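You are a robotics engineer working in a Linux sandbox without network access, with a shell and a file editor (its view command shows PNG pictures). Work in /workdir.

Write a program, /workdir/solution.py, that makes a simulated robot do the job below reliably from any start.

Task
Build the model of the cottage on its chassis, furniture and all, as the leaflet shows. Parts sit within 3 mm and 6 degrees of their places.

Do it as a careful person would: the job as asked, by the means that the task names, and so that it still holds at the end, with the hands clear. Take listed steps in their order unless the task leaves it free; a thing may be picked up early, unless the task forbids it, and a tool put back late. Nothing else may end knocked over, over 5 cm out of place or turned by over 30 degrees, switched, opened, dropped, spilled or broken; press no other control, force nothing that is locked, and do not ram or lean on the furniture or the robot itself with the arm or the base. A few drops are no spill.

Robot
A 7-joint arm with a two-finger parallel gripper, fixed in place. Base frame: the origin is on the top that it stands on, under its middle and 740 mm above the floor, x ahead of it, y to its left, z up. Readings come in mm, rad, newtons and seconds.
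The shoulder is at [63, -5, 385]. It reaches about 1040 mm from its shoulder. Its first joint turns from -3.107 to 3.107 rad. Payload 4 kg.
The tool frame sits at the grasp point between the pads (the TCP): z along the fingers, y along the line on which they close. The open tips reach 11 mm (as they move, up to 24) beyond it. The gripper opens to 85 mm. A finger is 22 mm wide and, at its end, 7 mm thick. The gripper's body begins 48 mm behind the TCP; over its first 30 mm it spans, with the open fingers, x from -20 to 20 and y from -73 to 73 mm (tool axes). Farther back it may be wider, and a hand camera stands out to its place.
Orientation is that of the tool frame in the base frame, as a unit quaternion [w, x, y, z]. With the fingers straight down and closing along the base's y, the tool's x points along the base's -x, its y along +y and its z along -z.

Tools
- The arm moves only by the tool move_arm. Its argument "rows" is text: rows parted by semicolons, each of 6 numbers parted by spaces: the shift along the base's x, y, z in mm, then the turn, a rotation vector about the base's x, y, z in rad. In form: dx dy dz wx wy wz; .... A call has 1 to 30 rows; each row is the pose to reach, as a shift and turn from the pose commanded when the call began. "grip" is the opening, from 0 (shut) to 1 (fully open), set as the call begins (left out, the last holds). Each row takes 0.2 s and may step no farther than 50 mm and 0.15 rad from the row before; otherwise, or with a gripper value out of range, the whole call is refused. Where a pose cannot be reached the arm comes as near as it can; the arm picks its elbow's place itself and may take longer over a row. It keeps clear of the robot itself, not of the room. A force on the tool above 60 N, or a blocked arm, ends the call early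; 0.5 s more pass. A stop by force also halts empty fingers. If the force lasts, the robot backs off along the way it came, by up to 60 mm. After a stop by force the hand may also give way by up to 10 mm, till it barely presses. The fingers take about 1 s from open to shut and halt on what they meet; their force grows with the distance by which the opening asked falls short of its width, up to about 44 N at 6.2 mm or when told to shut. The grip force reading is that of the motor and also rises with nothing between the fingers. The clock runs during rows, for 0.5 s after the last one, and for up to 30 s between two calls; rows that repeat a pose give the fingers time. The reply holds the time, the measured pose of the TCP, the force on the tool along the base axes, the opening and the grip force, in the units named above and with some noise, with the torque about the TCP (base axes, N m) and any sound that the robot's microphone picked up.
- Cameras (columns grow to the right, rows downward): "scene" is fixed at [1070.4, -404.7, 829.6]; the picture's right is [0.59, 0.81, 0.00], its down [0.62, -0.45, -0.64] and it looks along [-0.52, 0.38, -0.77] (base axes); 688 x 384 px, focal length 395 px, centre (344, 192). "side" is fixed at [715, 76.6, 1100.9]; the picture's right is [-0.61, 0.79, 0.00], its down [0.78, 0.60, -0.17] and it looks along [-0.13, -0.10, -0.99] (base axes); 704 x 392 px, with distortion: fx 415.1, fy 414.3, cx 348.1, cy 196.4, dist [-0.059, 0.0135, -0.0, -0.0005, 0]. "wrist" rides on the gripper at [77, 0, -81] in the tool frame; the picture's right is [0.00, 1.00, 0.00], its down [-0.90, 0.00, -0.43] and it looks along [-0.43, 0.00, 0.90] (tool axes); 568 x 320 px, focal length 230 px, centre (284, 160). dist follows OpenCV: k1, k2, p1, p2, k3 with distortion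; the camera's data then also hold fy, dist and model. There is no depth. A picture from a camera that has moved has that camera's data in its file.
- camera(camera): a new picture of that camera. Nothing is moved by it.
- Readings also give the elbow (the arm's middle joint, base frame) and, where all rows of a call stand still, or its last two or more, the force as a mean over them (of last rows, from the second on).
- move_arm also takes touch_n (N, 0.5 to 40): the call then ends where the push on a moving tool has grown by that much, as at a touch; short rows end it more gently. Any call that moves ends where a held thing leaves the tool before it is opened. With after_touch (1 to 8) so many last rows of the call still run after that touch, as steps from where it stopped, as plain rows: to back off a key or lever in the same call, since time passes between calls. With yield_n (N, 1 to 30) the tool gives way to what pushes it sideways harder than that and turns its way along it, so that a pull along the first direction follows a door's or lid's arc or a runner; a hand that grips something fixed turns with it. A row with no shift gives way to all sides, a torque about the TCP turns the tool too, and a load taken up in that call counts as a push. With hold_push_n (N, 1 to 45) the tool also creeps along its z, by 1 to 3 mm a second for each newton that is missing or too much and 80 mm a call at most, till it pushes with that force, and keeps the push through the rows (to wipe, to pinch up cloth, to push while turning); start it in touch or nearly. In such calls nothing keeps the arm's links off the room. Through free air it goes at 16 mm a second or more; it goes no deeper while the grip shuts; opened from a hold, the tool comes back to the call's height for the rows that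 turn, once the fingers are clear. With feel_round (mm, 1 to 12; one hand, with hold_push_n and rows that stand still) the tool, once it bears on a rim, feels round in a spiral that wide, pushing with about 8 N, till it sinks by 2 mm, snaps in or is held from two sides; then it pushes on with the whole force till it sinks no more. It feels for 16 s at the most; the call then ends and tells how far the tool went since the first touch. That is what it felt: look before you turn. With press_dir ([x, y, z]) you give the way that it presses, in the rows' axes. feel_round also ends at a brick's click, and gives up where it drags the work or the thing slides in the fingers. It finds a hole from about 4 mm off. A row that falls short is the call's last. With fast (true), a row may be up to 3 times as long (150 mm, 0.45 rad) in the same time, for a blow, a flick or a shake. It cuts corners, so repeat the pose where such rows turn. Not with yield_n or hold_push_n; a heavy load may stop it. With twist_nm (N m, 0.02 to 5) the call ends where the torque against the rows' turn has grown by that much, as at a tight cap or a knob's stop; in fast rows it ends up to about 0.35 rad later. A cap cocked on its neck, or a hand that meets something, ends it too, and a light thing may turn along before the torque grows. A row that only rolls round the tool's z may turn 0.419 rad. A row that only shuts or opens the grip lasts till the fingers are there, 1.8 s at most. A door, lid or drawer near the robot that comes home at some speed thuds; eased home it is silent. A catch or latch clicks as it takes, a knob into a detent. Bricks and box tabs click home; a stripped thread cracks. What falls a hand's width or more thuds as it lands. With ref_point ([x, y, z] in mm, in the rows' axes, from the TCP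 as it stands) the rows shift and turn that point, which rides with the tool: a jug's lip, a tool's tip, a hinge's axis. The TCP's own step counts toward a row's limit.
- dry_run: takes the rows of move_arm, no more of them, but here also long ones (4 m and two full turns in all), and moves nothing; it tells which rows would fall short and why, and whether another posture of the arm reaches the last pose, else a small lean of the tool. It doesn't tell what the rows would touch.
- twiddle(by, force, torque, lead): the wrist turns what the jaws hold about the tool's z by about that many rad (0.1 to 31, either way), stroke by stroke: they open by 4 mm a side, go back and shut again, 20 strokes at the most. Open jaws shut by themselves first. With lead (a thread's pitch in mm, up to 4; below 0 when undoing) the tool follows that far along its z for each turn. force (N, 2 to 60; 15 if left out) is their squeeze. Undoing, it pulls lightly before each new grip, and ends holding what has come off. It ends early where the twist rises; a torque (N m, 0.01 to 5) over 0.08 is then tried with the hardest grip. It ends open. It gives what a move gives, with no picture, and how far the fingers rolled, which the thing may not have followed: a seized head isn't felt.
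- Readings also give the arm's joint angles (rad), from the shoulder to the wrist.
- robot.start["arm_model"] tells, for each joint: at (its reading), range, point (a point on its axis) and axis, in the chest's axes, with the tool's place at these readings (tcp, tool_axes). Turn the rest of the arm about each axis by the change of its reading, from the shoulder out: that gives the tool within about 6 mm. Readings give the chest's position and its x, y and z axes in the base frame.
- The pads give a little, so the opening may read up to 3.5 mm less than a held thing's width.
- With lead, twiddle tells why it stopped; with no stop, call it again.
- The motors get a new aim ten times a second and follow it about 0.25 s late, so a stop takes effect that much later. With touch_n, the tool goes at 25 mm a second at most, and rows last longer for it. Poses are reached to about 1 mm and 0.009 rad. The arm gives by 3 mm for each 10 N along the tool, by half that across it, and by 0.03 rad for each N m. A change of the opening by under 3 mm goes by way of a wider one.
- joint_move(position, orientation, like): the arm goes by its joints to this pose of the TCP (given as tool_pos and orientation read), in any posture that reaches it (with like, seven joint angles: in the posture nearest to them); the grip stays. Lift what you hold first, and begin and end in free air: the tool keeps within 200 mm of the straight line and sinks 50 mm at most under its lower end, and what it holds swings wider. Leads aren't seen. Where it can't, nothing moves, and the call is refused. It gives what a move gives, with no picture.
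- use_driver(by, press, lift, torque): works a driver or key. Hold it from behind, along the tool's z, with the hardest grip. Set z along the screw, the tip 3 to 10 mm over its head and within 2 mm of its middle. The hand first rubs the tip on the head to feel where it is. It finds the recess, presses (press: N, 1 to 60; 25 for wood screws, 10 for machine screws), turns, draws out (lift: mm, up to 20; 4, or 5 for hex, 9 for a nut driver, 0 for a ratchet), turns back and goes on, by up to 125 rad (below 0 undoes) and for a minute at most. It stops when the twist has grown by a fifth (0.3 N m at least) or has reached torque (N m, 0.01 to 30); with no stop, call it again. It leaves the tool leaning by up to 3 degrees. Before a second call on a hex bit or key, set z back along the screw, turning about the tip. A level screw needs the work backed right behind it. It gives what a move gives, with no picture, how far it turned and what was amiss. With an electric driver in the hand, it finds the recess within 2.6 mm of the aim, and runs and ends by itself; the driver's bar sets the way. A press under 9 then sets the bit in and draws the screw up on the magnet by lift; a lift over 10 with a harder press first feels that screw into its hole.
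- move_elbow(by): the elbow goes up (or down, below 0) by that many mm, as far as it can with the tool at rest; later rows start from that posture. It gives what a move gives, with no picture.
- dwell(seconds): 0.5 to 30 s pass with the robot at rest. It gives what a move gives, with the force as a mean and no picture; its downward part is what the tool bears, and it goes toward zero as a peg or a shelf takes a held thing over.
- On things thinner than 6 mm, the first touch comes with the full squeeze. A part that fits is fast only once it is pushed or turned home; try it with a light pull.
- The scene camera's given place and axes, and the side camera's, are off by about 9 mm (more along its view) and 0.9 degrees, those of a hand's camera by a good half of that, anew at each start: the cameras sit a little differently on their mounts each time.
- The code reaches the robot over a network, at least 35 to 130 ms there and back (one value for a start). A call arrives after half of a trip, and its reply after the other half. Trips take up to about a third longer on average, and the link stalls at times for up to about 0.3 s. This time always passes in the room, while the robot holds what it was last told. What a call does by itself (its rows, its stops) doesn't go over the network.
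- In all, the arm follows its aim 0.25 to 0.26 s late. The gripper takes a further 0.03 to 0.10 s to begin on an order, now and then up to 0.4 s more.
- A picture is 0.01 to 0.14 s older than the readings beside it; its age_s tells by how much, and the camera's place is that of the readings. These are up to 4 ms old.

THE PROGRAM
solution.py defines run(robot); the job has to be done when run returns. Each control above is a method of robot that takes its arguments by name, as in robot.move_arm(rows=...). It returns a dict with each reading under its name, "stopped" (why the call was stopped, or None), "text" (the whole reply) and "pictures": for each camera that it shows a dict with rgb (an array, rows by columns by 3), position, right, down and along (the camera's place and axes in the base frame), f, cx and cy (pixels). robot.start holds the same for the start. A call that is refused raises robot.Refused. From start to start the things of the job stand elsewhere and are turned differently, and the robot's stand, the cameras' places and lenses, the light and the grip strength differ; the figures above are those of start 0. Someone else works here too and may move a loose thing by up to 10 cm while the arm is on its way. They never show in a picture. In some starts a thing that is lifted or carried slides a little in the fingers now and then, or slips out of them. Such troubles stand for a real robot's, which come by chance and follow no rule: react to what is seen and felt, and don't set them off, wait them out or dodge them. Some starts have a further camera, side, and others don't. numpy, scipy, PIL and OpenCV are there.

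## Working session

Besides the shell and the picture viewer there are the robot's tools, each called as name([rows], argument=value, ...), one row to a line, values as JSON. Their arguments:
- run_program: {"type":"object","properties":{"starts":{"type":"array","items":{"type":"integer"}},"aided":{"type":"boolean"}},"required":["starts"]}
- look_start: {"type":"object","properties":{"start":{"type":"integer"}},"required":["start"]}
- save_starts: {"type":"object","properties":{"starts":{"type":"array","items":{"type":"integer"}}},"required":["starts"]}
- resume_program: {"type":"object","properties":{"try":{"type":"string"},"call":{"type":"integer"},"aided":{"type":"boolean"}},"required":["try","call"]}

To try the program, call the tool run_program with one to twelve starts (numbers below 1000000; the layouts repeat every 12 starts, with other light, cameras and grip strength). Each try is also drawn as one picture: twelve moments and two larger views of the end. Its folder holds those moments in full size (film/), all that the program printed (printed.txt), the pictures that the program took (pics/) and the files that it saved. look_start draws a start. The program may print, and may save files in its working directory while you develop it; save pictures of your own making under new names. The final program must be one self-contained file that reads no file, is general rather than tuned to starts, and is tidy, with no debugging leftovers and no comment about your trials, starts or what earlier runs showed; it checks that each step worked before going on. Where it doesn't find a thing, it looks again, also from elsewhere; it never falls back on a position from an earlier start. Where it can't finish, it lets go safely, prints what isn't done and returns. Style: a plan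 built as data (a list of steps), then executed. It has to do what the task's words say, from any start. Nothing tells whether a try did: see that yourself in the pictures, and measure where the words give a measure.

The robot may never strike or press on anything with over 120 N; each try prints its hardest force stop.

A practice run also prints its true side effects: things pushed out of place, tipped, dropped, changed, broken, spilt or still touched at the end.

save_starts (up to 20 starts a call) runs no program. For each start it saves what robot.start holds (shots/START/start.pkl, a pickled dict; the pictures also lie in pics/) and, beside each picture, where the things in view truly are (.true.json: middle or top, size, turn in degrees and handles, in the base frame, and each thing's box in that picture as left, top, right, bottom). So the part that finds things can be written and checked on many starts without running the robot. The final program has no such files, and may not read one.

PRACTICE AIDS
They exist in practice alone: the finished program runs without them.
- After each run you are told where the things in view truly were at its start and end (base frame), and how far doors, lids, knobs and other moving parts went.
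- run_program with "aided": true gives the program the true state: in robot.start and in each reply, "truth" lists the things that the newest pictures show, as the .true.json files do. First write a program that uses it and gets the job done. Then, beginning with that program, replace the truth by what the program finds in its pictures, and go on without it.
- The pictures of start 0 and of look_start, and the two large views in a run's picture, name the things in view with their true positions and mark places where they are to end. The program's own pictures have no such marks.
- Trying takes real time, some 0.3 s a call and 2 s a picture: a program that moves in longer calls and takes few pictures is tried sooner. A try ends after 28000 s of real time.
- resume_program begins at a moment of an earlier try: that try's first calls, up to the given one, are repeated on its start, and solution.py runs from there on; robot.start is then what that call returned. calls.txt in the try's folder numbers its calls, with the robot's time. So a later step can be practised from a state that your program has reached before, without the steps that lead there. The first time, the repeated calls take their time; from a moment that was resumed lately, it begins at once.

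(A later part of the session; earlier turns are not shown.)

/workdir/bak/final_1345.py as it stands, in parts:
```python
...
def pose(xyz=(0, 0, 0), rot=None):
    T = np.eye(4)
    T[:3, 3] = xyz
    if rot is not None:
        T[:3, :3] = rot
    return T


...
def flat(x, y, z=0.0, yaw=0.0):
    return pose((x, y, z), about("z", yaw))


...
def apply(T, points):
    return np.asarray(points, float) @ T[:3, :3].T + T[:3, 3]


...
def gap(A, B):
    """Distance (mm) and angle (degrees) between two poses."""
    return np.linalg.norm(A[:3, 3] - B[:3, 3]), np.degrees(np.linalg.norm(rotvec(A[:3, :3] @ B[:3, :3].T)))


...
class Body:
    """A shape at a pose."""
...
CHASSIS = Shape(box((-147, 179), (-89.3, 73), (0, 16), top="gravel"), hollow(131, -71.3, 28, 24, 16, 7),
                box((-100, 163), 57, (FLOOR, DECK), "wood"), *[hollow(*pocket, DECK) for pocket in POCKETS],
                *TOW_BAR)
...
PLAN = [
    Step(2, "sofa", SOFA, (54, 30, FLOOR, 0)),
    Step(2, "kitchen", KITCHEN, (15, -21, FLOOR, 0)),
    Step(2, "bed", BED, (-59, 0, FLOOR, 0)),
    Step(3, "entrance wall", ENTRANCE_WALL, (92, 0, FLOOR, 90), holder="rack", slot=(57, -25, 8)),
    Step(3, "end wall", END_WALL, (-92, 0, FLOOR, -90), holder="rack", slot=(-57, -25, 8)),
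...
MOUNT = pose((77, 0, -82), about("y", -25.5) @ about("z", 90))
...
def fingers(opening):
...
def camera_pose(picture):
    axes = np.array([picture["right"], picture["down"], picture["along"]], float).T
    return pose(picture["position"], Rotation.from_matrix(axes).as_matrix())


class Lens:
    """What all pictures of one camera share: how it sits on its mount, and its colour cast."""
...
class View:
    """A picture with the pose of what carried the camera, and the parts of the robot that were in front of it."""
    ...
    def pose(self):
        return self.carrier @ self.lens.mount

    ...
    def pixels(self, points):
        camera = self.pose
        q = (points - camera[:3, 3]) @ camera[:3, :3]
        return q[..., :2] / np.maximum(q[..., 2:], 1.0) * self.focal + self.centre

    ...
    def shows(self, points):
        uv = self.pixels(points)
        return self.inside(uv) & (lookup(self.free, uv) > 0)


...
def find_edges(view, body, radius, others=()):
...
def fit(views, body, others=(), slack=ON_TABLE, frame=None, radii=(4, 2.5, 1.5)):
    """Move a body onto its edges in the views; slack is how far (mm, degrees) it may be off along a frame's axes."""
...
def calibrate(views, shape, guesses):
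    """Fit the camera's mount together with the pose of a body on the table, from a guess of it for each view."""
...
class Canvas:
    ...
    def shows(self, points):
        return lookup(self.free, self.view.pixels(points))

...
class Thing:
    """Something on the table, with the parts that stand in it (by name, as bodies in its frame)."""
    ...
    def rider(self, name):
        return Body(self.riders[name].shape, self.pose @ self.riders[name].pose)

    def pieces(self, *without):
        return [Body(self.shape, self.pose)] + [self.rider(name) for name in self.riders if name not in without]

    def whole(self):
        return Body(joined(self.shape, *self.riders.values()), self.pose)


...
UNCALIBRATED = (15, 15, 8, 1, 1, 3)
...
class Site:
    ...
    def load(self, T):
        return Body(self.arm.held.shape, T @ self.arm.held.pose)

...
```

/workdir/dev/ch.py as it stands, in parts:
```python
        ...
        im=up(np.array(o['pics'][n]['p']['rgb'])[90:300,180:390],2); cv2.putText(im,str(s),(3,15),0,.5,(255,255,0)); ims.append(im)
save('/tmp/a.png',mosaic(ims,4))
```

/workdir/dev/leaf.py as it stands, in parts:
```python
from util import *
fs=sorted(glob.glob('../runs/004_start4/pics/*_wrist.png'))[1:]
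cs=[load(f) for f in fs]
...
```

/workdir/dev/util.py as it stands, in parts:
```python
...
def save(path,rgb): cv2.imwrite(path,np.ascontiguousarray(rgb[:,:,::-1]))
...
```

run_program(starts=[216,217,218,219,220,221,222,223,224,225,226,227])

```text
start 216: the program ran to its end; ended at 871 s after 481 calls; force stops 0; side effects: none; picture: runs/030_start216/film.png
truly, at the start (base frame, mm): model chassis middle [465.0, -106.0, 23.0], turned 136.0 degrees; long wall middle [650.0, -383.0, 48.0], turned 144.0 degrees; notched wall middle [682.0, -338.0, 48.0], turned 144.0 degrees; end wall middle [760.0, -328.0, 48.0], turned 144.0 degrees; entrance wall middle [668.0, -260.0, 48.0], turned 144.0 degrees; partition wall middle [793.0, -283.0, 44.0], turned 144.0 degrees; porch railing middle [701.0, -216.0, 28.0], turned 144.0 degrees; outset window middle [430.0, 138.0, 19.0], turned -44.0 degrees; model bed middle [703.0, -65.0, 18.0], turned 121.0 degrees; model kitchen middle [647.0, 17.0, 18.0], turned 160.0 degrees; model sofa middle [519.0, 58.0, 17.0], turned -173.0 degrees; porch post middle [354.0, 161.0, 47.0], turned 125.0 degrees; porch post middle [318.0, 136.0, 47.0], turned 125.0 degrees; porch post middle [328.0, 197.0, 47.0], turned 125.0 degrees; porch post middle [292.0, 172.0, 47.0], turned 125.0 degrees; main roof middle [221.0, 60.0, 27.0], turned 143.0 degrees
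truly, at the end (base frame, mm): model chassis middle [465.0, -106.0, 23.0], turned 136.0 degrees; long wall middle [437.0, -157.0, 75.0], turned -44.0 degrees; notched wall middle [503.0, -88.0, 75.0], turned 136.0 degrees; end wall middle [536.0, -187.0, 75.0], turned 46.0 degrees; entrance wall middle [404.0, -59.0, 75.0], turned -134.0 degrees; partition wall middle [487.0, -139.0, 71.0], turned -134.0 degrees; porch railing middle [361.0, -17.0, 55.0], turned -134.0 degrees; outset window middle [496.0, -74.0, 95.0], turned 136.0 degrees; model bed middle [512.0, -163.0, 54.0], turned 136.0 degrees; model kitchen middle [473.0, -96.0, 54.0], turned 136.0 degrees; model sofa middle [410.0, -106.0, 53.0], turned 136.0 degrees; porch post middle [393.0, 16.0, 75.0], turned 136.0 degrees; porch post middle [423.0, -13.0, 75.0], turned 135.0 degrees; porch post middle [328.0, -50.0, 75.0], turned 46.0 degrees; porch post middle [359.0, -79.0, 75.0], turned 46.0 degrees; main roof middle [470.0, -122.0, 135.0], turned 136.0 degrees

start 217: the program ran to its end; ended at 1000 s after 583 calls; force stops 0; side effects: none; picture: runs/030_start217/film.png
truly, at the start (base frame, mm): model chassis middle [448.0, -129.0, 23.0], turned 136.0 degrees; long wall middle [627.0, -379.0, 48.0], turned 137.0 degrees; notched wall middle [664.0, -338.0, 48.0], turned 137.0 degrees; end wall middle [744.0, -337.0, 48.0], turned 137.0 degrees; entrance wall middle [660.0, -259.0, 48.0], turned 137.0 degrees; partition wall middle [781.0, -296.0, 44.0], turned 137.0 degrees; porch railing middle [697.0, -219.0, 28.0], turned 137.0 degrees; outset window middle [527.0, 101.0, 19.0], turned 68.0 degrees; model bed middle [842.0, -196.0, 18.0], turned 49.0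 degrees; model kitchen middle [731.0, -112.0, 18.0], turned 86.0 degrees; model sofa middle [494.0, 148.0, 17.0], turned 69.0 degrees; porch post middle [331.0, 161.0, 47.0], turned 141.0 degrees; porch post middle [304.0, 127.0, 47.0], turned 141.0 degrees; porch post middle [297.0, 189.0, 47.0], turned 141.0 degrees; porch post middle [269.0, 155.0, 47.0], turned 141.0 degrees; main roof middle [190.0, 95.0, 27.0], turned 137.0 degrees
truly, at the end (base frame, mm): model chassis middle [448.0, -129.0, 23.0], turned 136.0 degrees; long wall middle [420.0, -180.0, 75.0], turned -44.0 degrees; notched wall middle [486.0, -110.0, 75.0], turned 136.0 degrees; end wall middle [520.0, -209.0, 75.0], turned 46.0 degrees; entrance wall middle [387.0, -81.0, 75.0], turned -134.0 degrees; partition wall middle [471.0, -161.0, 71.0], turned -134.0 degrees; porch railing middle [343.0, -39.0, 55.0], turned -134.0 degrees; outset window middle [479.0, -96.0, 95.0], turned 136.0 degrees; model bed middle [496.0, -186.0, 54.0], turned 136.0 degrees; model kitchen middle [456.0, -119.0, 54.0], turned 136.0 degrees; model sofa middle [394.0, -129.0, 53.0], turned 137.0 degrees; porch post middle [311.0, -73.0, 75.0], turned 136.0 degrees; porch post middle [375.0, -7.0, 75.0], turned 136.0 degrees; porch post middle [342.0, -102.0, 75.0], turned 47.0 degrees; porch post middle [406.0, -36.0, 75.0], turned 136.0 degrees; main roof middle [453.0, -145.0, 135.0], turned 137.0 degrees
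main roof: it slipped from the fingers; trying again

start 218: the program ran to its end; ended at 866 s after 491 calls; force stops 0; side effects: none; picture: runs/030_start218/film.png
truly, at the start (base frame, mm): model chassis middle [435.0, -80.0, 23.0], turned 137.0 degrees; long wall middle [675.0, -372.0, 48.0], turned 130.0 degrees; notched wall middle [717.0, -336.0, 48.0], turned 130.0 degrees; end wall middle [796.0, -344.0, 48.0], turned 130.0 degrees; entrance wall middle [722.0, -257.0, 48.0], turned 130.0 degrees; partition wall middle [838.0, -308.0, 44.0], turned 130.0 degrees; porch railing middle [764.0, -221.0, 28.0], turned 130.0 degrees; outset window middle [473.0, 129.0, 19.0], turned -16.0 degrees; model bed middle [646.0, -54.0, 18.0], turned 83.0 degrees; model kitchen middle [608.0, 64.0, 18.0], turned -75.0 degrees; model sofa middle [494.0, 45.0, 17.0], turned 17.0 degrees; porch post middle [374.0, 169.0, 47.0], turned 118.0 degrees; porch post middle [335.0, 148.0, 47.0], turned 118.0 degrees; porch post middle [353.0, 208.0, 47.0], turned 118.0 degrees; porch post middle [314.0, 187.0, 47.0], turned 118.0 degrees; main roof middle [202.0, 100.0, 27.0], turned 139.0 degrees
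truly, at the end (base frame, mm): model chassis middle [435.0, -80.0, 23.0], turned 137.0 degrees; long wall middle [407.0, -132.0, 75.0], turned -43.0 degrees; notched wall middle [473.0, -61.0, 75.0], turned 137.0 degrees; end wall middle [508.0, -159.0, 75.0], turned 47.0 degrees; entrance wall middle [373.0, -34.0, 75.0], turned -133.0 degrees; partition wall middle [458.0, -113.0, 71.0], turned -133.0 degrees; porch railing middle [329.0, 7.0, 55.0], turned 47.0 degrees; outset window middle [466.0, -46.0, 95.0], turned 137.0 degrees; model bed middle [484.0, -137.0, 54.0], turned 137.0 degrees; model kitchen middle [443.0, -71.0, 54.0], turned 137.0 degrees; model sofa middle [380.0, -82.0, 53.0], turned 137.0 degrees; porch post middle [360.0, 41.0, 75.0], turned 137.0 degrees; porch post middle [391.0, 12.0, 75.0], turned 137.0 degrees; porch post middle [297.0, -28.0, 75.0], turned 47.0 degrees; porch post middle [328.0, -56.0, 75.0], turned 47.0 degrees; main roof middle [440.0, -98.0, 135.0], turned 137.0 degrees

start 219: the program ran to its end; ended at 862 s after 520 calls; force stops 0; side effects: none; picture: runs/030_start219/film.png
truly, at the start (base frame, mm): model chassis middle [307.0, -317.0, 23.0], turned 90.0 degrees; long wall middle [225.0, -639.0, 48.0], turned 92.0 degrees; notched wall middle [280.0, -637.0, 48.0], turned 92.0 degrees; end wall middle [337.0, -691.0, 48.0], turned 92.0 degrees; entrance wall middle [333.0, -577.0, 48.0], turned 92.0 degrees; partition wall middle [392.0, -689.0, 44.0], turned 92.0 degrees; porch railing middle [388.0, -575.0, 28.0], turned 92.0 degrees; outset window middle [449.0, -271.0, 19.0], turned -154.0 degrees; model bed middle [475.0, -543.0, 18.0], turned -85.0 degrees; model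 kitchen middle [171.0, -370.0, 18.0], turned 85.0 degrees; model sofa middle [488.0, -82.0, 17.0], turned -117.0 degrees; porch post middle [399.0, -93.0, 47.0], turned 90.0 degrees; porch post middle [355.0, -93.0, 47.0], turned 90.0 degrees; porch post middle [399.0, -49.0, 47.0], turned 90.0 degrees; porch post middle [355.0, -49.0, 47.0], turned 90.0 degrees; main roof middle [233.0, 3.0, 27.0], turned 92.0 degrees
truly, at the end (base frame, mm): model chassis middle [307.0, -317.0, 23.0], turned 90.0 degrees; long wall middle [251.0, -332.0, 75.0], turned -90.0 degrees; notched wall middle [347.0, -332.0, 75.0], turned 90.0 degrees; end wall middle [299.0, -424.0, 75.0], turned 0.0 degrees; entrance wall middle [299.0, -240.0, 75.0], turned -180.0 degrees; partition wall middle [299.0, -356.0, 71.0], turned -180.0 degrees; porch railing middle [299.0, -180.0, 55.0], turned 180.0 degrees; outset window middle [353.0, -318.0, 95.0], turned 90.0 degrees; model bed middle [299.0, -391.0, 54.0], turned 90.0 degrees; model kitchen middle [319.0, -316.0, 54.0], turned 90.0 degrees; model sofa middle [269.0, -278.0, 53.0], turned 90.0 degrees; porch post middle [345.0, -180.0, 75.0], turned 90.0 degrees; porch post middle [344.0, -222.0, 75.0], turned 90.0 degrees; porch post middle [252.0, -180.0, 75.0], turned 90.0 degrees; porch post middle [253.0, -222.0, 75.0], turned 0.0 degrees; main roof middle [298.0, -331.0, 135.0], turned 90.0 degrees

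start 220: the program ran to its end; ended at 875 s after 493 calls; force stops 0; side effects: none; picture: runs/030_start220/film.png
truly, at the start (base frame, mm): model chassis middle [298.0, 364.0, 23.0], turned 96.0 degrees; long wall middle [312.0, 44.0, 48.0], turned 95.0 degrees; notched wall middle [367.0, 49.0, 48.0], turned 95.0 degrees; end wall middle [426.0, -3.0, 48.0], turned 95.0 degrees; entrance wall middle [417.0, 111.0, 48.0], turned 95.0 degrees; partition wall middle [481.0, 2.0, 44.0], turned 95.0 degrees; porch railing middle [472.0, 115.0, 28.0], turned 95.0 degrees; outset window middle [444.0, 416.0, 19.0], turned 60.0 degrees; model bed middle [448.0, 245.0, 18.0], turned 156.0 degrees; model kitchen middle [515.0, 412.0, 18.0], turned 98.0 degrees; model sofa middle [447.0, 344.0, 17.0], turned -146.0 degrees; porch post middle [459.0, 621.0, 47.0], turned 101.0 degrees; porch post middle [416.0, 613.0, 47.0], turned 101.0 degrees; porch post middle [451.0, 664.0, 47.0], turned 101.0 degrees; porch post middle [408.0, 656.0, 47.0], turned 101.0 degrees; main roof middle [292.0, 687.0, 27.0], turned 97.0 degrees
truly, at the end (base frame, mm): model chassis middle [298.0, 364.0, 23.0], turned 96.0 degrees; long wall middle [244.0, 343.0, 75.0], turned -84.0 degrees; notched wall middle [340.0, 353.0, 75.0], turned 96.0 degrees; end wall middle [301.0, 256.0, 75.0], turned 6.0 degrees; entrance wall middle [283.0, 440.0, 75.0], turned -174.0 degrees; partition wall middle [294.0, 324.0, 71.0], turned -174.0 degrees; porch railing middle [276.0, 499.0, 55.0], turned -174.0 degrees; outset window middle [344.0, 368.0, 95.0], turned 96.0 degrees; model bed middle [298.0, 289.0, 54.0], turned 96.0 degrees; model kitchen middle [311.0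, 366.0, 54.0], turned 95.0 degrees; model sofa middle [257.0, 398.0, 53.0], turned 96.0 degrees; porch post middle [322.0, 504.0, 75.0], turned 96.0 degrees; porch post middle [327.0, 462.0, 75.0], turned 96.0 degrees; porch post middle [231.0, 495.0, 75.0], turned 96.0 degrees; porch post middle [235.0, 452.0, 75.0], turned -84.0 degrees; main roof middle [292.0, 348.0, 135.0], turned 96.0 degrees

start 221: the program ran to its end; ended at 899 s after 515 calls; force stops 0; side effects: none; picture: runs/030_start221/film.png
truly, at the start (base frame, mm): model chassis middle [318.0, 356.0, 23.0], turned 90.0 degrees; long wall middle [302.0, -24.0, 48.0], turned 114.0 degrees; notched wall middle [352.0, -1.0, 48.0], turned 114.0 degrees; end wall middle [426.0, -31.0, 48.0], turned 114.0 degrees; entrance wall middle [379.0, 73.0, 48.0], turned 114.0 degrees; partition wall middle [476.0, -8.0, 44.0], turned 114.0 degrees; porch railing middle [429.0, 96.0, 28.0], turned 114.0 degrees; outset window middle [502.0, 405.0, 19.0], turned 4.0 degrees; model bed middle [480.0, 509.0, 18.0], turned -162.0 degrees; model kitchen middle [494.0, 343.0, 18.0], turned 99.0 degrees; model sofa middle [486.0, 776.0, 17.0], turned 111.0 degrees; porch post middle [467.0, 571.0, 47.0], turned 87.0 degrees; porch post middle [423.0, 574.0, 47.0], turned 87.0 degrees; porch post middle [470.0, 615.0, 47.0], turned 87.0 degrees; porch post middle [426.0, 618.0, 47.0], turned 87.0 degrees; main roof middle [228.0, 696.0, 27.0], turned 89.0 degrees
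truly, at the end (base frame, mm): model chassis middle [318.0, 356.0, 23.0], turned 90.0 degrees; long wall middle [262.0, 341.0, 75.0], turned -90.0 degrees; notched wall middle [358.0, 341.0, 75.0], turned 90.0 degrees; end wall middle [310.0, 249.0, 75.0], turned 0.0 degrees; entrance wall middle [310.0, 433.0, 75.0], turned 180.0 degrees; partition wall middle [310.0, 317.0, 71.0], turned -180.0 degrees; porch railing middle [310.0, 493.0, 55.0], turned -180.0 degrees; outset window middle [363.0, 357.0, 95.0], turned 90.0 degrees; model bed middle [311.0, 282.0, 54.0], turned 90.0 degrees; model kitchen middle [330.0, 357.0, 54.0], turned 90.0 degrees; model sofa middle [280.0, 395.0, 53.0], turned 90.0 degrees; porch post middle [356.0, 493.0, 75.0], turned 90.0 degrees; porch post middle [356.0, 451.0, 75.0], turned 90.0 degrees; porch post middle [264.0, 493.0, 75.0], turned 90.0 degrees; porch post middle [264.0, 451.0, 75.0], turned -180.0 degrees; main roof middle [310.0, 341.0, 135.0], turned 90.0 degrees
steps: it does not sit in its place; trying again

start 222: the program ran to its end; ended at 1004 s after 573 calls; force stops 0; side effects: none; picture: runs/030_start222/film.png
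truly, at the start (base frame, mm): model chassis middle [467.0, -92.0, 23.0], turned 146.0 degrees; long wall middle [593.0, -420.0, 48.0], turned 132.0 degrees; notched wall middle [634.0, -383.0, 48.0], turned 132.0 degrees; end wall middle [713.0, -389.0, 48.0], turned 132.0 degrees; entrance wall middle [637.0, -304.0, 48.0], turned 132.0 degrees; partition wall middle [754.0, -353.0, 44.0], turned 132.0 degrees; porch railing middle [678.0, -267.0, 28.0], turned 132.0 degrees; outset window middle [637.0, -4.0, 19.0], turned -25.0 degrees; model bed middle [444.0, 198.0, 18.0], turned -121.0 degrees; model kitchen middle [717.0, -100.0, 18.0], turned 73.0 degrees; model sofa middle [592.0, 56.0, 17.0], turned -94.0 degrees; porch post middle [378.0, 165.0, 47.0], turned 146.0 degrees; porch post middle [354.0, 128.0, 47.0], turned 146.0 degrees; porch post middle [342.0, 189.0, 47.0], turned 146.0 degrees; porch post middle [317.0, 153.0, 47.0], turned 146.0 degrees; main roof middle [218.0, 91.0, 27.0], turned 139.0 degrees
truly, at the end (base frame, mm): model chassis middle [467.0, -93.0, 23.0], turned 146.0 degrees; long wall middle [448.0, -148.0, 75.0], turned -34.0 degrees; notched wall middle [502.0, -68.0, 75.0], turned 146.0 degrees; end wall middle [551.0, -160.0, 75.0], turned 56.0 degrees; entrance wall middle [398.0, -57.0, 75.0], turned -124.0 degrees; partition wall middle [495.0, -122.0, 71.0], turned -124.0 degrees; porch railing middle [349.0, -23.0, 55.0], turned 56.0 degrees; outset window middle [492.0, -55.0, 95.0], turned 146.0 degrees; model bed middle [524.0, -141.0, 54.0], turned 146.0 degrees; model kitchen middle [473.0, -82.0, 54.0], turned 146.0 degrees; model sofa middle [413.0, -103.0, 53.0], turned 146.0 degrees; porch post middle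 [323.0, -61.0, 75.0], turned 146.0 degrees; porch post middle [375.0, 16.0, 75.0], turned 146.0 degrees; porch post middle [358.0, -84.0, 75.0], turned 56.0 degrees; porch post middle [409.0, -8.0, 75.0], turned 146.0 degrees; main roof middle [475.0, -108.0, 135.0], turned 146.0 degrees
kitchen: the fingers did not close on it; trying again
end wall: it does not go into its place; trying again

start 223: the program ran to its end; ended at 838 s after 466 calls; force stops 0; side effects: none; picture: runs/030_start223/film.png
truly, at the start (base frame, mm): model chassis middle [237.0, -388.0, 23.0], turned 97.0 degrees; long wall middle [190.0, -726.0, 48.0], turned 102.0 degrees; notched wall middle [244.0, -714.0, 48.0], turned 102.0 degrees; end wall middle [310.0, -758.0, 48.0], turned 102.0 degrees; entrance wall middle [285.0, -647.0, 48.0], turned 102.0 degrees; partition wall middle [363.0, -746.0, 44.0], turned 102.0 degrees; porch railing middle [339.0, -635.0, 28.0], turned 102.0 degrees; outset window middle [484.0, -201.0, 19.0], turned 102.0 degrees; model bed middle [461.0, -484.0, 18.0], turned -90.0 degrees; model kitchen middle [409.0, -408.0, 18.0], turned 64.0 degrees; model sofa middle [410.0, -261.0, 17.0], turned -101.0 degrees; porch post middle [360.0, -176.0, 47.0], turned 83.0 degrees; porch post middle [316.0, -170.0, 47.0], turned 83.0 degrees; porch post middle [365.0, -132.0, 47.0], turned 83.0 degrees; porch post middle [322.0, -126.0, 47.0], turned 83.0 degrees; main roof middle [202.0, -35.0, 27.0], turned 86.0 degrees
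truly, at the end (base frame, mm): model chassis middle [236.0, -388.0, 23.0], turned 97.0 degrees; long wall middle [182.0, -409.0, 75.0], turned -83.0 degrees; notched wall middle [278.0, -398.0, 75.0], turned 97.0 degrees; end wall middle [241.0, -495.0, 75.0], turned 7.0 degrees; entrance wall middle [220.0, -312.0, 75.0], turned -173.0 degrees; partition wall middle [233.0, -428.0, 71.0], turned -173.0 degrees; porch railing middle [212.0, -253.0, 55.0], turned -173.0 degrees; outset window middle [282.0, -382.0, 95.0], turned 97.0 degrees; model bed middle [237.0, -462.0, 54.0], turned 97.0 degrees; model kitchen middle [249.0, -386.0, 54.0], turned 97.0 degrees; model sofa middle [194.0, -354.0, 53.0], turned 97.0 degrees; porch post middle [258.0, -248.0, 75.0], turned 97.0 degrees; porch post middle [263.0, -289.0, 75.0], turned 97.0 degrees; porch post middle [167.0, -258.0, 75.0], turned 7.0 degrees; porch post middle [172.0, -300.0, 75.0], turned 7.0 degrees; main roof middle [230.0, -403.0, 135.0], turned 97.0 degrees

start 224: the program ran to its end; ended at 844 s after 488 calls; force stops 0; side effects: none; picture: runs/030_start224/film.png
truly, at the start (base frame, mm): model chassis middle [235.0, -392.0, 23.0], turned 89.0 degrees; long wall middle [157.0, -715.0, 48.0], turned 80.0 degrees; notched wall middle [211.0, -725.0, 48.0], turned 80.0 degrees; end wall middle [256.0, -790.0, 48.0], turned 80.0 degrees; entrance wall middle [275.0, -678.0, 48.0], turned 80.0 degrees; partition wall middle [310.0, -799.0, 44.0], turned 80.0 degrees; porch railing middle [329.0, -687.0, 28.0], turned 80.0 degrees; outset window middle [390.0, -286.0, 19.0], turned -47.0 degrees; model bed middle [434.0, -454.0, 18.0], turned 124.0 degrees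; model kitchen middle [388.0, -545.0, 18.0], turned -168.0 degrees; model sofa middle [303.0, -190.0, 17.0], turned 5.0 degrees; porch post middle [418.0, -166.0, 47.0], turned 91.0 degrees; porch post middle [374.0, -167.0, 47.0], turned 91.0 degrees; porch post middle [417.0, -122.0, 47.0], turned 91.0 degrees; porch post middle [373.0, -123.0, 47.0], turned 91.0 degrees; main roof middle [227.0, -57.0, 27.0], turned 96.0 degrees
truly, at the end (base frame, mm): model chassis middle [235.0, -392.0, 23.0], turned 89.0 degrees; long wall middle [179.0, -407.0, 75.0], turned -91.0 degrees; notched wall middle [276.0, -408.0, 75.0], turned 89.0 degrees; end wall middle [226.0, -499.0, 75.0], turned -1.0 degrees; entrance wall middle [228.0, -315.0, 75.0], turned 179.0 degrees; partition wall middle [227.0, -431.0, 71.0], turned 179.0 degrees; porch railing middle [229.0, -255.0, 55.0], turned 179.0 degrees; outset window middle [281.0, -393.0, 95.0], turned 89.0 degrees; model bed middle [227.0, -466.0, 54.0], turned 89.0 degrees; model kitchen middle [248.0, -392.0, 54.0], turned 90.0 degrees; model sofa middle [198.0, -352.0, 53.0], turned 89.0 degrees; porch post middle [275.0, -256.0, 75.0], turned 89.0 degrees; porch post middle [275.0, -298.0, 75.0], turned 89.0 degrees; porch post middle [183.0, -254.0, 75.0], turned 90.0 degrees; porch post middle [182.0, -297.0, 75.0], turned -1.0 degrees; main roof middle [226.0, -407.0, 135.0], turned 89.0 degrees

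start 225: the program ran to its end; ended at 868 s after 507 calls; force stops 0; side effects: none; picture: runs/030_start225/film.png
truly, at the start (base frame, mm): model chassis middle [218.0, -367.0, 23.0], turned 93.0 degrees; long wall middle [170.0, -713.0, 48.0], turned 100.0 degrees; notched wall middle [225.0, -703.0, 48.0], turned 100.0 degrees; end wall middle [289.0, -750.0, 48.0], turned 100.0 degrees; entrance wall middle [269.0, -638.0, 48.0], turned 100.0 degrees; partition wall middle [343.0, -741.0, 44.0], turned 100.0 degrees; porch railing middle [323.0, -628.0, 28.0], turned 100.0 degrees; outset window middle [368.0, -368.0, 19.0], turned -71.0 degrees; model bed middle [362.0, -445.0, 18.0], turned -174.0 degrees; model kitchen middle [437.0, -706.0, 18.0], turned -1.0 degrees; model sofa middle [438.0, -410.0, 17.0], turned -31.0 degrees; porch post middle [404.0, -189.0, 47.0], turned 108.0 degrees; porch post middle [362.0, -203.0, 47.0], turned 108.0 degrees; porch post middle [391.0, -147.0, 47.0], turned 108.0 degrees; porch post middle [349.0, -161.0, 47.0], turned 108.0 degrees; main roof middle [202.0, -34.0, 27.0], turned 81.0 degrees
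truly, at the end (base frame, mm): model chassis middle [218.0, -367.0, 23.0], turned 93.0 degrees; long wall middle [163.0, -384.0, 75.0], turned -87.0 degrees; notched wall middle [258.0, -379.0, 75.0], turned 93.0 degrees; end wall middle [215.0, -474.0, 75.0], turned 3.0 degrees; entrance wall middle [206.0, -290.0, 75.0], turned -177.0 degrees; partition wall middle [212.0, -406.0, 71.0], turned -177.0 degrees; porch railing middle [203.0, -230.0, 55.0], turned -177.0 degrees; outset window middle [263.0, -364.0, 95.0], turned 93.0 degrees; model bed middle [214.0, -441.0, 54.0], turned 93.0 degrees; model kitchen middle [230.0, -365.0, 54.0], turned 93.0 degrees; model sofa middle [178.0, -330.0, 53.0], turned 92.0 degrees; porch post middle [248.0, -228.0, 75.0], turned 93.0 degrees; porch post middle [251.0, -270.0, 75.0], turned 93.0 degrees; porch post middle [157.0, -233.0, 75.0], turned 93.0 degrees; porch post middle [159.0, -275.0, 75.0], turned 93.0 degrees; main roof middle [211.0, -382.0, 135.0], turned 93.0 degrees

start 226: the program ran to its end; ended at 1162 s after 600 calls; force stops 0; side effects: none; picture: runs/030_start226/film.png
truly, at the start (base frame, mm): model chassis middle [267.0, -322.0, 23.0], turned 87.0 degrees; long wall middle [219.0, -637.0, 48.0], turned 85.0 degrees; notched wall middle [273.0, -641.0, 48.0], turned 85.0 degrees; end wall middle [324.0, -703.0, 48.0], turned 85.0 degrees; entrance wall middle [333.0, -589.0, 48.0], turned 85.0 degrees; partition wall middle [379.0, -707.0, 44.0], turned 85.0 degrees; porch railing middle [388.0, -593.0, 28.0], turned 85.0 degrees; outset window middle [430.0, -483.0, 19.0], turned 180.0 degrees; model bed middle [482.0, -735.0, 18.0], turned -169.0 degrees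; model kitchen middle [486.0, -176.0, 18.0], turned -172.0 degrees; model sofa middle [518.0, -311.0, 17.0], turned -73.0 degrees; porch post middle [474.0, -98.0, 47.0], turned 83.0 degrees; porch post middle [431.0, -93.0, 47.0], turned 83.0 degrees; porch post middle [479.0, -54.0, 47.0], turned 83.0 degrees; porch post middle [436.0, -49.0, 47.0], turned 83.0 degrees; main roof middle [227.0, -1.0, 27.0], turned 118.0 degrees
truly, at the end (base frame, mm): model chassis middle [267.0, -322.0, 23.0], turned 87.0 degrees; long wall middle [210.0, -333.0, 75.0], turned -93.0 degrees; notched wall middle [306.0, -339.0, 75.0], turned 87.0 degrees; end wall middle [253.0, -428.0, 75.0], turned -3.0 degrees; entrance wall middle [263.0, -245.0, 75.0], turned 177.0 degrees; partition wall middle [257.0, -360.0, 71.0], turned 177.0 degrees; porch railing middle [267.0, -184.0, 55.0], turned 177.0 degrees; outset window middle [312.0, -324.0, 95.0], turned 87.0 degrees; model bed middle [255.0, -395.0, 54.0], turned 87.0 degrees; model kitchen middle [279.0, -321.0, 54.0], turned 87.0 degrees; model sofa middle [231.0, -280.0, 53.0], turned 87.0 degrees; porch post middle [312.0, -187.0, 75.0], turned 86.0 degrees; porch post middle [310.0, -229.0, 75.0], turned 87.0 degrees; porch post middle [220.0, -182.0, 75.0], turned -4.0 degrees; porch post middle [218.0, -224.0, 75.0], turned 87.0 degrees; main roof middle [259.0, -336.0, 135.0], turned 87.0 degrees
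post 3: it slipped from the fingers; trying again
post 3: the fingers did not close on it; trying again

start 227: the program ran to its end; ended at 815 s after 458 calls; force stops 0; side effects: none; picture: runs/030_start227/film.png
truly, at the start (base frame, mm): model chassis middle [312.0, -345.0, 23.0], turned 90.0 degrees; long wall middle [252.0, -636.0, 48.0], turned 83.0 degrees; notched wall middle [307.0, -643.0, 48.0], turned 83.0 degrees; end wall middle [354.0, -706.0, 48.0], turned 83.0 degrees; entrance wall middle [369.0, -593.0, 48.0], turned 83.0 degrees; partition wall middle [409.0, -713.0, 44.0], turned 83.0 degrees; porch railing middle [423.0, -600.0, 28.0], turned 83.0 degrees; outset window middle [183.0, -217.0, 19.0], turned -152.0 degrees; model bed middle [456.0, -464.0, 18.0], turned 112.0 degrees; model kitchen middle [474.0, -315.0, 18.0], turned 38.0 degrees; model sofa middle [471.0, -202.0, 17.0], turned 41.0 degrees; porch post middle [418.0, -71.0, 47.0], turned 73.0 degrees; porch post middle [376.0, -58.0, 47.0], turned 73.0 degrees; porch post middle [431.0, -29.0, 47.0], turned 73.0 degrees; porch post middle [389.0, -16.0, 47.0], turned 73.0 degrees; main roof middle [238.0, -51.0, 27.0], turned 80.0 degrees
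truly, at the end (base frame, mm): model chassis middle [312.0, -345.0, 23.0], turned 90.0 degrees; long wall middle [256.0, -360.0, 75.0], turned -90.0 degrees; notched wall middle [352.0, -360.0, 75.0], turned 90.0 degrees; end wall middle [304.0, -452.0, 75.0], turned 0.0 degrees; entrance wall middle [304.0, -268.0, 75.0], turned -180.0 degrees; partition wall middle [304.0, -384.0, 71.0], turned 180.0 degrees; porch railing middle [304.0, -208.0, 55.0], turned 0.0 degrees; outset window middle [357.0, -345.0, 95.0], turned 90.0 degrees; model bed middle [304.0, -419.0, 54.0], turned 90.0 degrees; model kitchen middle [325.0, -344.0, 54.0], turned 90.0 degrees; model sofa middle [274.0, -306.0, 53.0], turned 90.0 degrees; porch post middle [350.0, -208.0, 75.0], turned 90.0 degrees; porch post middle [350.0, -250.0, 75.0], turned 90.0 degrees; porch post middle [258.0, -208.0, 75.0], turned 0.0 degrees; porch post middle [258.0, -250.0, 75.0], turned 0.0 degrees; main roof middle [304.0, -360.0, 135.0], turned 90.0 degrees
```

```bash
cd /workdir && ls runs/030_start216 runs/030_start216/film; cat > dev/meas.py <<'E'
import sys,numpy as np
# line: start | chassis x y yaw | long notched end entrance partition railing window bed kitchen sofa post*4 roof (x y yaw each)
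P=[('long',0,48,180,360),('notched',0,-48,0,360),('end',-92,0,-90,360),('entr',92,0,90,360),('part',-24,0,90,360),('rail',152,0,90,180),('window',15,-53.15+.35,0,360),('bed',-59,0,0,360),('kitchen',16,-20.5,0,360),('sofa',54,30,0,360)]+[('post',None,None,0,90)]*4+[('roof',0,0,0,360)]
for l in sys.stdin:
    if not l.strip(): continue
    v=list(map(float,l.replace(',',' ').replace('|',' ').split())); s=int(v[0]); v=np.array(v[1:]).reshape(-1,3)
    best=None
    for dy in np.linspace(-.5,.5,11):
        a=np.radians(v[0,2]+dy); R=np.array([[np.cos(a),-np.sin(a)],[np.sin(a),np.cos(a)]]); o=v[0,:2]+R@(-15,8)
        out=[]
        for (n,x,y,yaw,sym),w in zip(P,v[1:]):
            q=R.T@(w[:2]-o)
            if x is None: x,y=131+21*np.sign(q[0]-131),46*np.sign(q[1])
            out.append((np.hypot(q[0]-x,q[1]-y),abs((w[2]-v[0,2]-yaw+sym/2)%sym-sym/2),n))
        c=sum(o[0]**2 for o in out)
        if best is None or c<best[0]: best=c,out
    out=best[1]; print(s,len(out),'worst %.1f mm (%s), %.0f deg; roof %.1f window %.1f'%(max(out)[0],max(out)[2],max(o[1] for o in out),out[-1][0],out[6][0]))
E
python dev/meas.py <<'E'
216 465 -106 136|437 -157 -44,503 -88 136,536 -187 46,404 -59 -134,487 -139 -134,361 -17 -134,496 -74 136,512 -163 136,473 -96 136,410 -106 136,393 16 136,423 -13 135,328 -50 46,359 -79 46,470 -122 136
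217 448 -129 136|420 -180 -44,486 -110 136,520 -209 46,387 -81 -134,471 -161 -134,343 -39 -134,479 -96 136,496 -186 136,456 -119 136,394 -129 137,311 -73 136,375 -7 136,342 -102 47,406 -36 136,453 -145 137
218 435 -80 137|407 -132 -43,473 -61 137,508 -159 47,373 -34 -133,458 -113 -133,329 7 47,466 -46 137,484 -137 137,443 -71 137,380 -82 137,360 41 137,391 12 137,297 -28 47,328 -56 47,440 -98 137
219 307 -317 90|251 -332 -90,347 -332 90,299 -424 0,299 -240 -180,299 -356 -180,299 -180 180,353 -318 90,299 -391 90,319 -316 90,269 -278 90,345 -180 90,344 -222 90,252 -180 90,253 -222 0,298 -331 90
220 298 364 96|244 343 -84,340 353 96,301 256 6,283 440 -174,294 324 -174,276 499 -174,344 368 96,298 289 96,311 366 95,257 398 96,322 504 96,327 462 96,231 495 96,235 452 -84,292 348 96
221 318 356 90|262 341 -90,358 341 90,310 249 0,310 433 180,310 317 -180,310 493 -180,363 357 90,311 282 90,330 357 90,280 395 90,356 493 90,356 451 90,264 493 90,264 451 -180,310 341 90
222 467 -93 146|448 -148 -34,502 -68 146,551 -160 56,398 -57 -124,495 -122 -124,349 -23 56,492 -55 146,524 -141 146,473 -82 146,413 -103 146,323 -61 146,375 16 146,358 -84 56,409 -8 146,475 -108 146
223 236 -388 97|182 -409 -83,278 -398 97,241 -495 7,220 -312 -173,233 -428 -173,212 -253 -173,282 -382 97,237 -462 97,249 -386 97,194 -354 97,258 -248 97,263 -289 97,167 -258 7,172 -300 7,230 -403 97
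224 235 -392 89|179 -407 -91,276 -408 89,226 -499 -1,228 -315 179,227 -431 179,229 -255 179,281 -393 89,227 -466 89,248 -392 90,198 -352 89,275 -256 89,275 -298 89,183 -254 90,182 -297 -1,226 -407 89
225 218 -367 93|163 -384 -87,258 -379 93,215 -474 3,206 -290 -177,212 -406 -177,203 -230 -177,263 -364 93,214 -441 93,230 -365 93,178 -330 92,248 -228 93,251 -270 93,157 -233 93,159 -275 93,211 -382 93
226 267 -322 87|210 -333 -93,306 -339 87,253 -428 -3,263 -245 177,257 -360 177,267 -184 177,312 -324 87,255 -395 87,279 -321 87,231 -280 87,312 -187 86,310 -229 87,220 -182 -4,218 -224 87,259 -336 87
227 312 -345 90|256 -360 -90,352 -360 90,304 -452 0,304 -268 -180,304 -384 180,304 -208 0,357 -345 90,304 -419 90,325 -344 90,274 -306 90,350 -208 90,350 -250 90,258 -208 0,258 -250 0,304 -360 90
E
```

```text
runs/030_start216:
calls.txt
film
film.png
pics
printed.txt
solution.py

runs/030_start216/film:
00_0s.png
01_20s.png
02_65s.png
03_99s.png
04_147s.png
05_196s.png
06_281s.png
07_350s.png
08_502s.png
09_621s.png
10_822s.png
11_871s.png
216 15 worst 1.0 mm (end), 1 deg; roof 0.3 window 0.3
217 15 worst 1.1 mm (rail), 1 deg; roof 0.3 window 0.7
218 15 worst 2.1 mm (roof), 0 deg; roof 2.1 window 1.2
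219 15 worst 1.6 mm (window), 0 deg; roof 1.4 window 1.6
220 15 worst 1.5 mm (window), 1 deg; roof 0.5 window 1.5
221 15 worst 0.9 mm (window), 0 deg; roof 0.0 window 0.9
222 15 worst 0.9 mm (entr), 0 deg; roof 0.1 window 0.9
223 15 worst 1.7 mm (window), 0 deg; roof 0.8 window 1.7
224 15 worst 1.3 mm (notched), 1 deg; roof 0.8 window 1.3
225 15 worst 1.1 mm (notched), 1 deg; roof 0.4 window 0.7
226 15 worst 1.0 mm (sofa), 1 deg; roof 1.0 window 0.5
227 15 worst 0.5 mm (kitchen), 0 deg; roof 0.0 window 0.2
```

View /workdir/runs/030_start221/film.png

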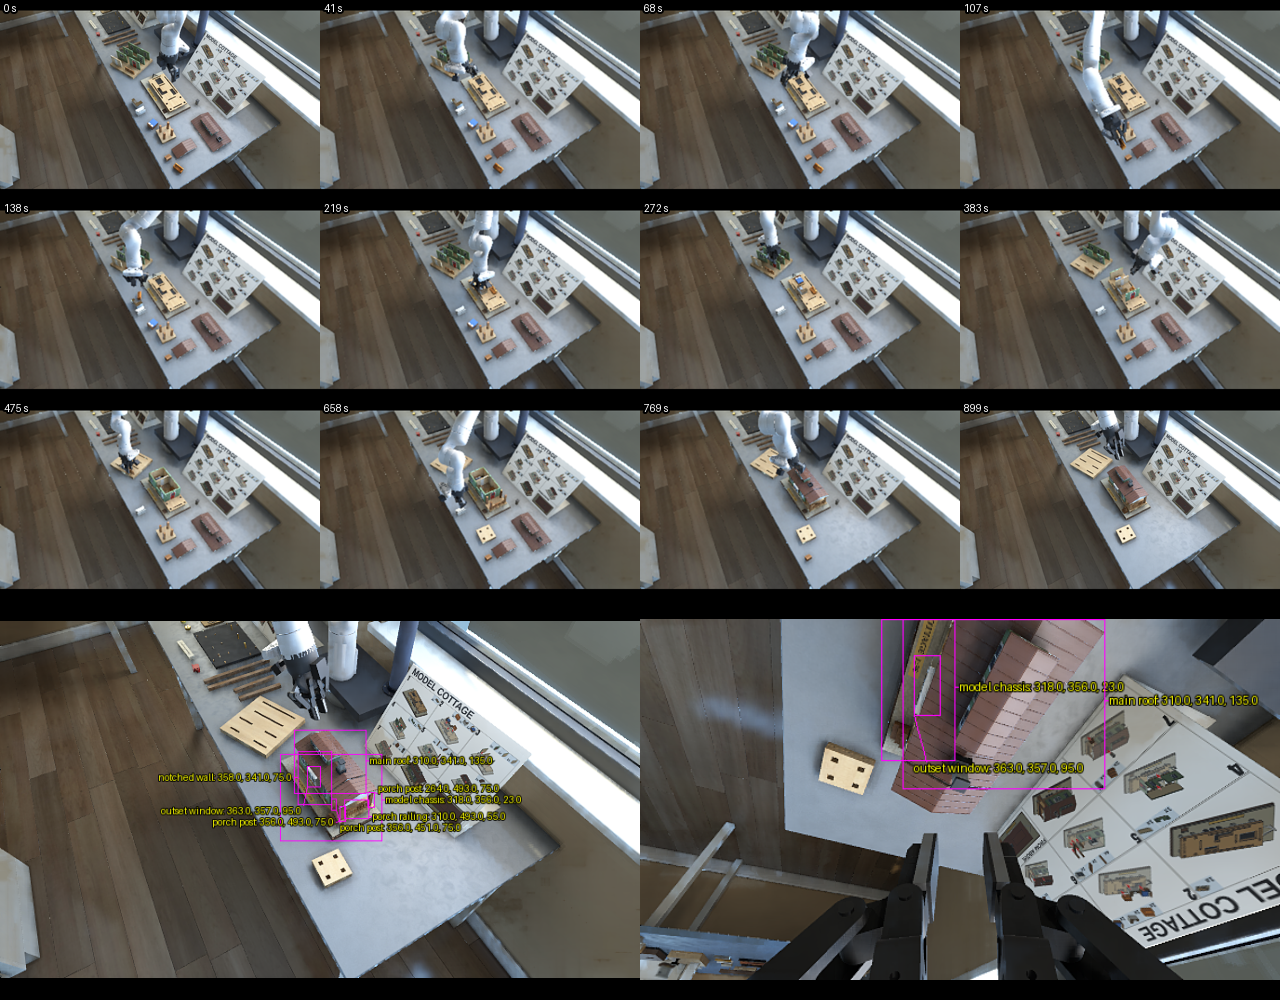

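```bash
cd /workdir && ls runs/030_start221/pics | wc -l; ls runs/030_start221/pics | tail -8; cat runs/030_start221/pics/$(ls runs/030_start221/pics | grep json | tail -1); echo; tail -75 runs/030_start221/calls.txt | cut -c1-150; cat dev/ld.py | head -40
```

```text
240
553_wrist.json
553_wrist.png
556_wrist.json
556_wrist.png
562_wrist.json
562_wrist.png
564_wrist.json
564_wrist.png
{"position": [385.5, 245.3, 341.7], "right": [-0.9049, -0.4255, -0.0017], "down": [-0.3, 0.6353, 0.7116], "along": [-0.3017, 0.6445, -0.7026], "f": 229.7, "cx": 284.0, "cy": 160.0, "age_s": 0.024}
441 770.7 s move_arm
442 772.5 s move_arm
443 774.1 s move_arm
444 775.5 s move_arm
445 775.7 s camera
446 778.4 s move_arm
447 780.6 s move_arm
448 781.8 s move_arm
449 783.0 s move_arm
450 784.8 s move_arm
451 786.6 s move_arm
452 788.4 s move_arm
453 790.0 s move_arm
454 790.2 s camera
455 791.5 s move_arm
456 798.8 s move_arm
457 798.9 s camera
458 800.3 s move_arm
459 803.2 s move_arm
460 804.6 s move_arm
461 806.3 s move_arm
462 808.3 s move_arm
463 809.2 s joint_move
464 809.4 s camera
465 811.1 s move_arm
466 812.7 s move_arm
467 814.6 s move_arm
468 816.2 s move_arm
469 817.9 s move_arm
470 819.1 s move_arm
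471 819.3 s camera
472 822.4 s move_arm
473 822.5 s camera
474 824.2 s move_arm
475 826.3 s move_arm
476 827.7 s move_arm
477 827.9 s camera
478 829.6 s move_arm
479 829.8 s camera
480 832.6 s move_arm
481 832.8 s camera
482 835.6 s move_arm
483 835.8 s camera
484 838.8 s move_arm
485 839.1 s camera
486 841.5 s move_elbow
487 847.7 s move_arm
488 849.3 s move_arm
489 850.3 s joint_move
490 850.4 s camera
491 856.5 s move_elbow
492 860.1 s move_arm
493 861.0 s joint_move
494 861.1 s camera
495 866.4 s move_arm
496 869.7 s move_arm
497 869.8 s camera
498 872.5 s move_arm
499 874.7 s move_arm
500 875.9 s move_arm
501 877.1 s move_arm
502 881.9 s move_arm
503 882.1 s camera
504 883.4 s move_arm
505 885.5 s move_arm
506 885.6 s camera
507 887.0 s move_arm
508 890.0 s move_arm
509 891.2 s move_arm
510 893.3 s move_arm
511 894.1 s joint_move
512 894.3 s camera
513 897.6 s move_arm
514 897.7 s camera
515 899.0 s move_arm
exec(open('/workdir/dev/lib.py').read())
import types
def keep_state(*a): pass
def states(run):
    f=open(f'/workdir/runs/{run}/resume.pkl','rb'); out=[]
    while True:
        try: out.append(pickle.load(f))
        except Exception: return out
def load(run,n):
    """A Builder in the state of a checkpoint (no robot)."""
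    st=[s for s in states(run) if s['n']<=n][-1]
    f=open(f'/workdir/runs/{run}/calls.pkl','rb'); start=pickle.load(f)[2]; last=start
    for k in range(st['n']):
        r=pickle.load(f)[2]
        if 'tool_pos' in r: last=r
    site=Builder(types.SimpleNamespace(start=start,Refused=OSError)); steps={s.name:s for s in PLAN}
    fixed = {'robot': ROBOT_STAND, 'chassis': CHASSIS, 'leaflet': LEAFLET, **{h: v[0] for h, v in HOLDERS.items()}}
    site.things = {k: Thing(fixed.get(k) or steps[k].kind.shape, T, sym, {m: Body(steps[m].kind.shape, P) for m, P in riders.items()}) for k, (T, riders, sym) in st['things'].items()}
    arm = site.arm; arm.reply=last; arm.aim=arm.now
    site.table = Table.__new__(Table); vars(site.table).update(st['table'])
    arm.lost, arm.lens.mount, arm.lens.cast, site.least_height = st['lost'], st['mount'], st['cast'], st['least']
    arm.out_of_bounds = [Body(BEHIND_BENCH, T) for T in st['bounds']]
    return site,steps[st['step']],st
def topview(site,extra=(),K=0.5):
    H=site.house.pose; xs,ys=np.arange(-650,700,1/K),np.arange(340,-450,-1/K)
    P=apply(H,np.stack([*np.meshgrid(xs,ys),np.zeros((len(ys),len(xs)))],-1).reshape(-1,3))
    w=site.table.within(P).reshape(len(ys),len(xs)); im=np.dstack([np.where(w>0,120+(w>40)*40,30)]*3).astype(np.uint8)
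    for b,c in [(b,(255,200,0)) for b in site.bodies()]+list(extra):
        for s in b.shape.solids:
            q=apply(inverse(H)@b.pose,s.corners); cv2.polylines(im,[cv2.convexHull(np.int32(np.c_[q[:,0]+650,340-q[:,1]]*K))],True,c,1)
    return im
```

```bash
cd /workdir && cat > dev/end3.py <<'E'
import sys,glob,json,types
from PIL import Image
m=types.ModuleType('s'); sys.modules['s']=m; exec(open('/workdir/bak/final_1345.py').read(),m.__dict__); globals().update({k:v for k,v in vars(m).items() if not k.startswith('__')})
def view(f):
    p=json.load(open(f[:-3]+'json')); p['rgb']=np.array(Image.open(f).convert('RGB')); C=camera_pose(p)
    R=C[:3,:3]@MOUNT[:3,:3].T; car=pose(C[:3,3]-R@np.array([77,0,-81.]),R)
    v=View(p,lens,car,Body(fingers(30),car)); v.rgb=p['rgb']; return v
rows=[]
for l in sys.stdin:
    s,x,y,yaw=l.split(); run=sorted(glob.glob(f'/workdir/runs/*_start{s}'))[-1]; H=flat(float(x),float(y),0,float(yaw))@flat(-15,8)
    fs=sorted(glob.glob(run+'/pics/*_wrist.png'),key=lambda f:int(f.split('/')[-1].split('_')[0])); lens=Lens(MOUNT)
    vs=[view(f) for f in fs[:7]]; ft=[fit([v],Body(CHASSIS,H),slack=UNCALIBRATED,radii=(8,5,3,2)) for v in vs]
    g=[(v,f.pose) for v,f in zip(vs,ft) if f.share>.6]; c=calibrate([a for a,_ in g],CHASSIS,[b for _,b in g])
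    house=Thing(CHASSIS,H,1,{st.name:Body(st.kind.shape,flat(*st.place)) for st in PLAN})
    last=[view(f) for f in fs[-14:]]
    house.pose=fit(last[-8:],house.whole(),radii=(3,1.5)).pose
    out=[];tiles=[]
    for name,n in (('porch roof',8),('steps',5),('chimney',2)):
        b=house.rider(name); o=house.pieces(name); use=last[-n:]
        if name=='steps':
            use=sorted(last[-9:],key=lambda v:-(lambda f:f.share*f.count)(fit([v],b,o,(1,1,1,1,1,1),radii=(1.5,))))[:2]
        f=fit(use,b,o,(3,3,3,3,3,3),b.pose@pose(b.shape.middle),radii=(2.5,1.5)); d=house.pose[:3,:3].T@(apply(f.pose,b.shape.middle)-b.middle)
        out.append('%s %s %.1f° (%.2f)'%(name,d.round(1),gap(f.pose,b.pose)[1],f.share))
        v=use[0] if name=='steps' else use[-1] if name=='chimney' else max(use,key=lambda v:v.shows(b.cloud).mean()*len(find_edges(v,b,1.5,o).points))
        uv=v.pixels(b.middle); r=(b.shape.radius+22)*v.focal/np.linalg.norm(v.eye-b.middle); k=100/r
        t=cv2.warpAffine(v.rgb,np.array([[k,0,100-k*uv[0]],[0,k,100-k*uv[1]]]),(200,200),flags=cv2.INTER_CUBIC); t=np.uint8(255*(t/255.)**.7); cv2.putText(t,s,(2,12),0,.45,(255,255,0),1); tiles.append(t)
    print(s,' | '.join(out)); rows.append(np.hstack(tiles))
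rows+=[rows[0]*0]*(len(rows)%2)
Image.fromarray(np.vstack([np.hstack(rows[i:i+2]) for i in range(0,len(rows),2)])).save('/tmp/a.png')
E
python dev/end3.py <<'E'
216 465 -106 136
217 448 -129 136
218 435 -80 137
219 307 -317 90
220 298 364 96
221 318 356 90
222 467 -93 146
223 236 -388 97
224 235 -392 89
225 218 -367 93
226 267 -322 87
227 312 -345 90
E
```

```text
216 porch roof [-0.3 -0.7  0.1] 1.2° (0.64) | steps [0.3 0.3 0.5] 0.3° (0.48) | chimney [ 0.6 -0.   1.5] 1.4° (0.79)
217 porch roof [-0.  -0.3  1.2] 1.0° (0.75) | steps [ 0.2 -0.2  0.9] 0.8° (0.75) | chimney [ 0.2 -1.6  3.4] 0.8° (0.57)
218 porch roof [-0.3 -0.9  1.4] 1.9° (0.65) | steps [0.6 0.3 0.3] 0.5° (0.62) | chimney [-0.7  0.4  1. ] 1.5° (0.64)
219 porch roof [-0.5  0.7  0.4] 1.1° (0.50) | steps [0.1 0.6 0.4] 0.8° (0.47) | chimney [0.8 0.3 0.8] 1.4° (0.69)
220 porch roof [-0.2  0.1  1.8] 2.4° (0.60) | steps [0.  0.7 0. ] 1.0° (0.56) | chimney [-0.2  0.4  1.5] 1.5° (0.69)
221 porch roof [ 0.3 -0.1  0.3] 0.5° (0.72) | steps [-0.2 -0.2  0.1] 1.0° (0.77) | chimney [-0.1 -0.   0.5] 1.0° (0.75)
222 porch roof [-0.7 -0.5  1.2] 2.1° (0.65) | steps [ 0.2  0.9 -0.2] 0.5° (0.56) | chimney [-0.2 -1.2  1.5] 1.2° (0.67)
223 porch roof [ 0.  -0.7  0.9] 2.0° (0.66) | steps [-0.1  0.2 -0. ] 0.9° (0.73) | chimney [ 0.5 -0.2  0.8] 0.8° (0.67)
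224 porch roof [-0.1 -0.1  0.9] 1.3° (0.58) | steps [ 0.1  1.2 -0.4] 0.8° (0.52) | chimney [0.4 0.3 0. ] 1.6° (0.68)
225 porch roof [-0.1 -0.2  0.7] 1.9° (0.52) | steps [-0.   0.8  0.5] 0.4° (0.51) | chimney [ 0.  -0.2  0.8] 1.7° (0.66)
226 porch roof [-0.5 -0.3  0.9] 0.6° (0.75) | steps [ 0.1 -0.   1. ] 1.4° (0.64) | chimney [ 0.3 -0.8  0.8] 1.1° (0.65)
227 porch roof [ 0.1 -0.3  0.5] 1.8° (0.61) | steps [ 0.1 -0.6  0.8] 1.0° (0.74) | chimney [ 0.2 -0.8  1.8] 0.7° (0.58)
```

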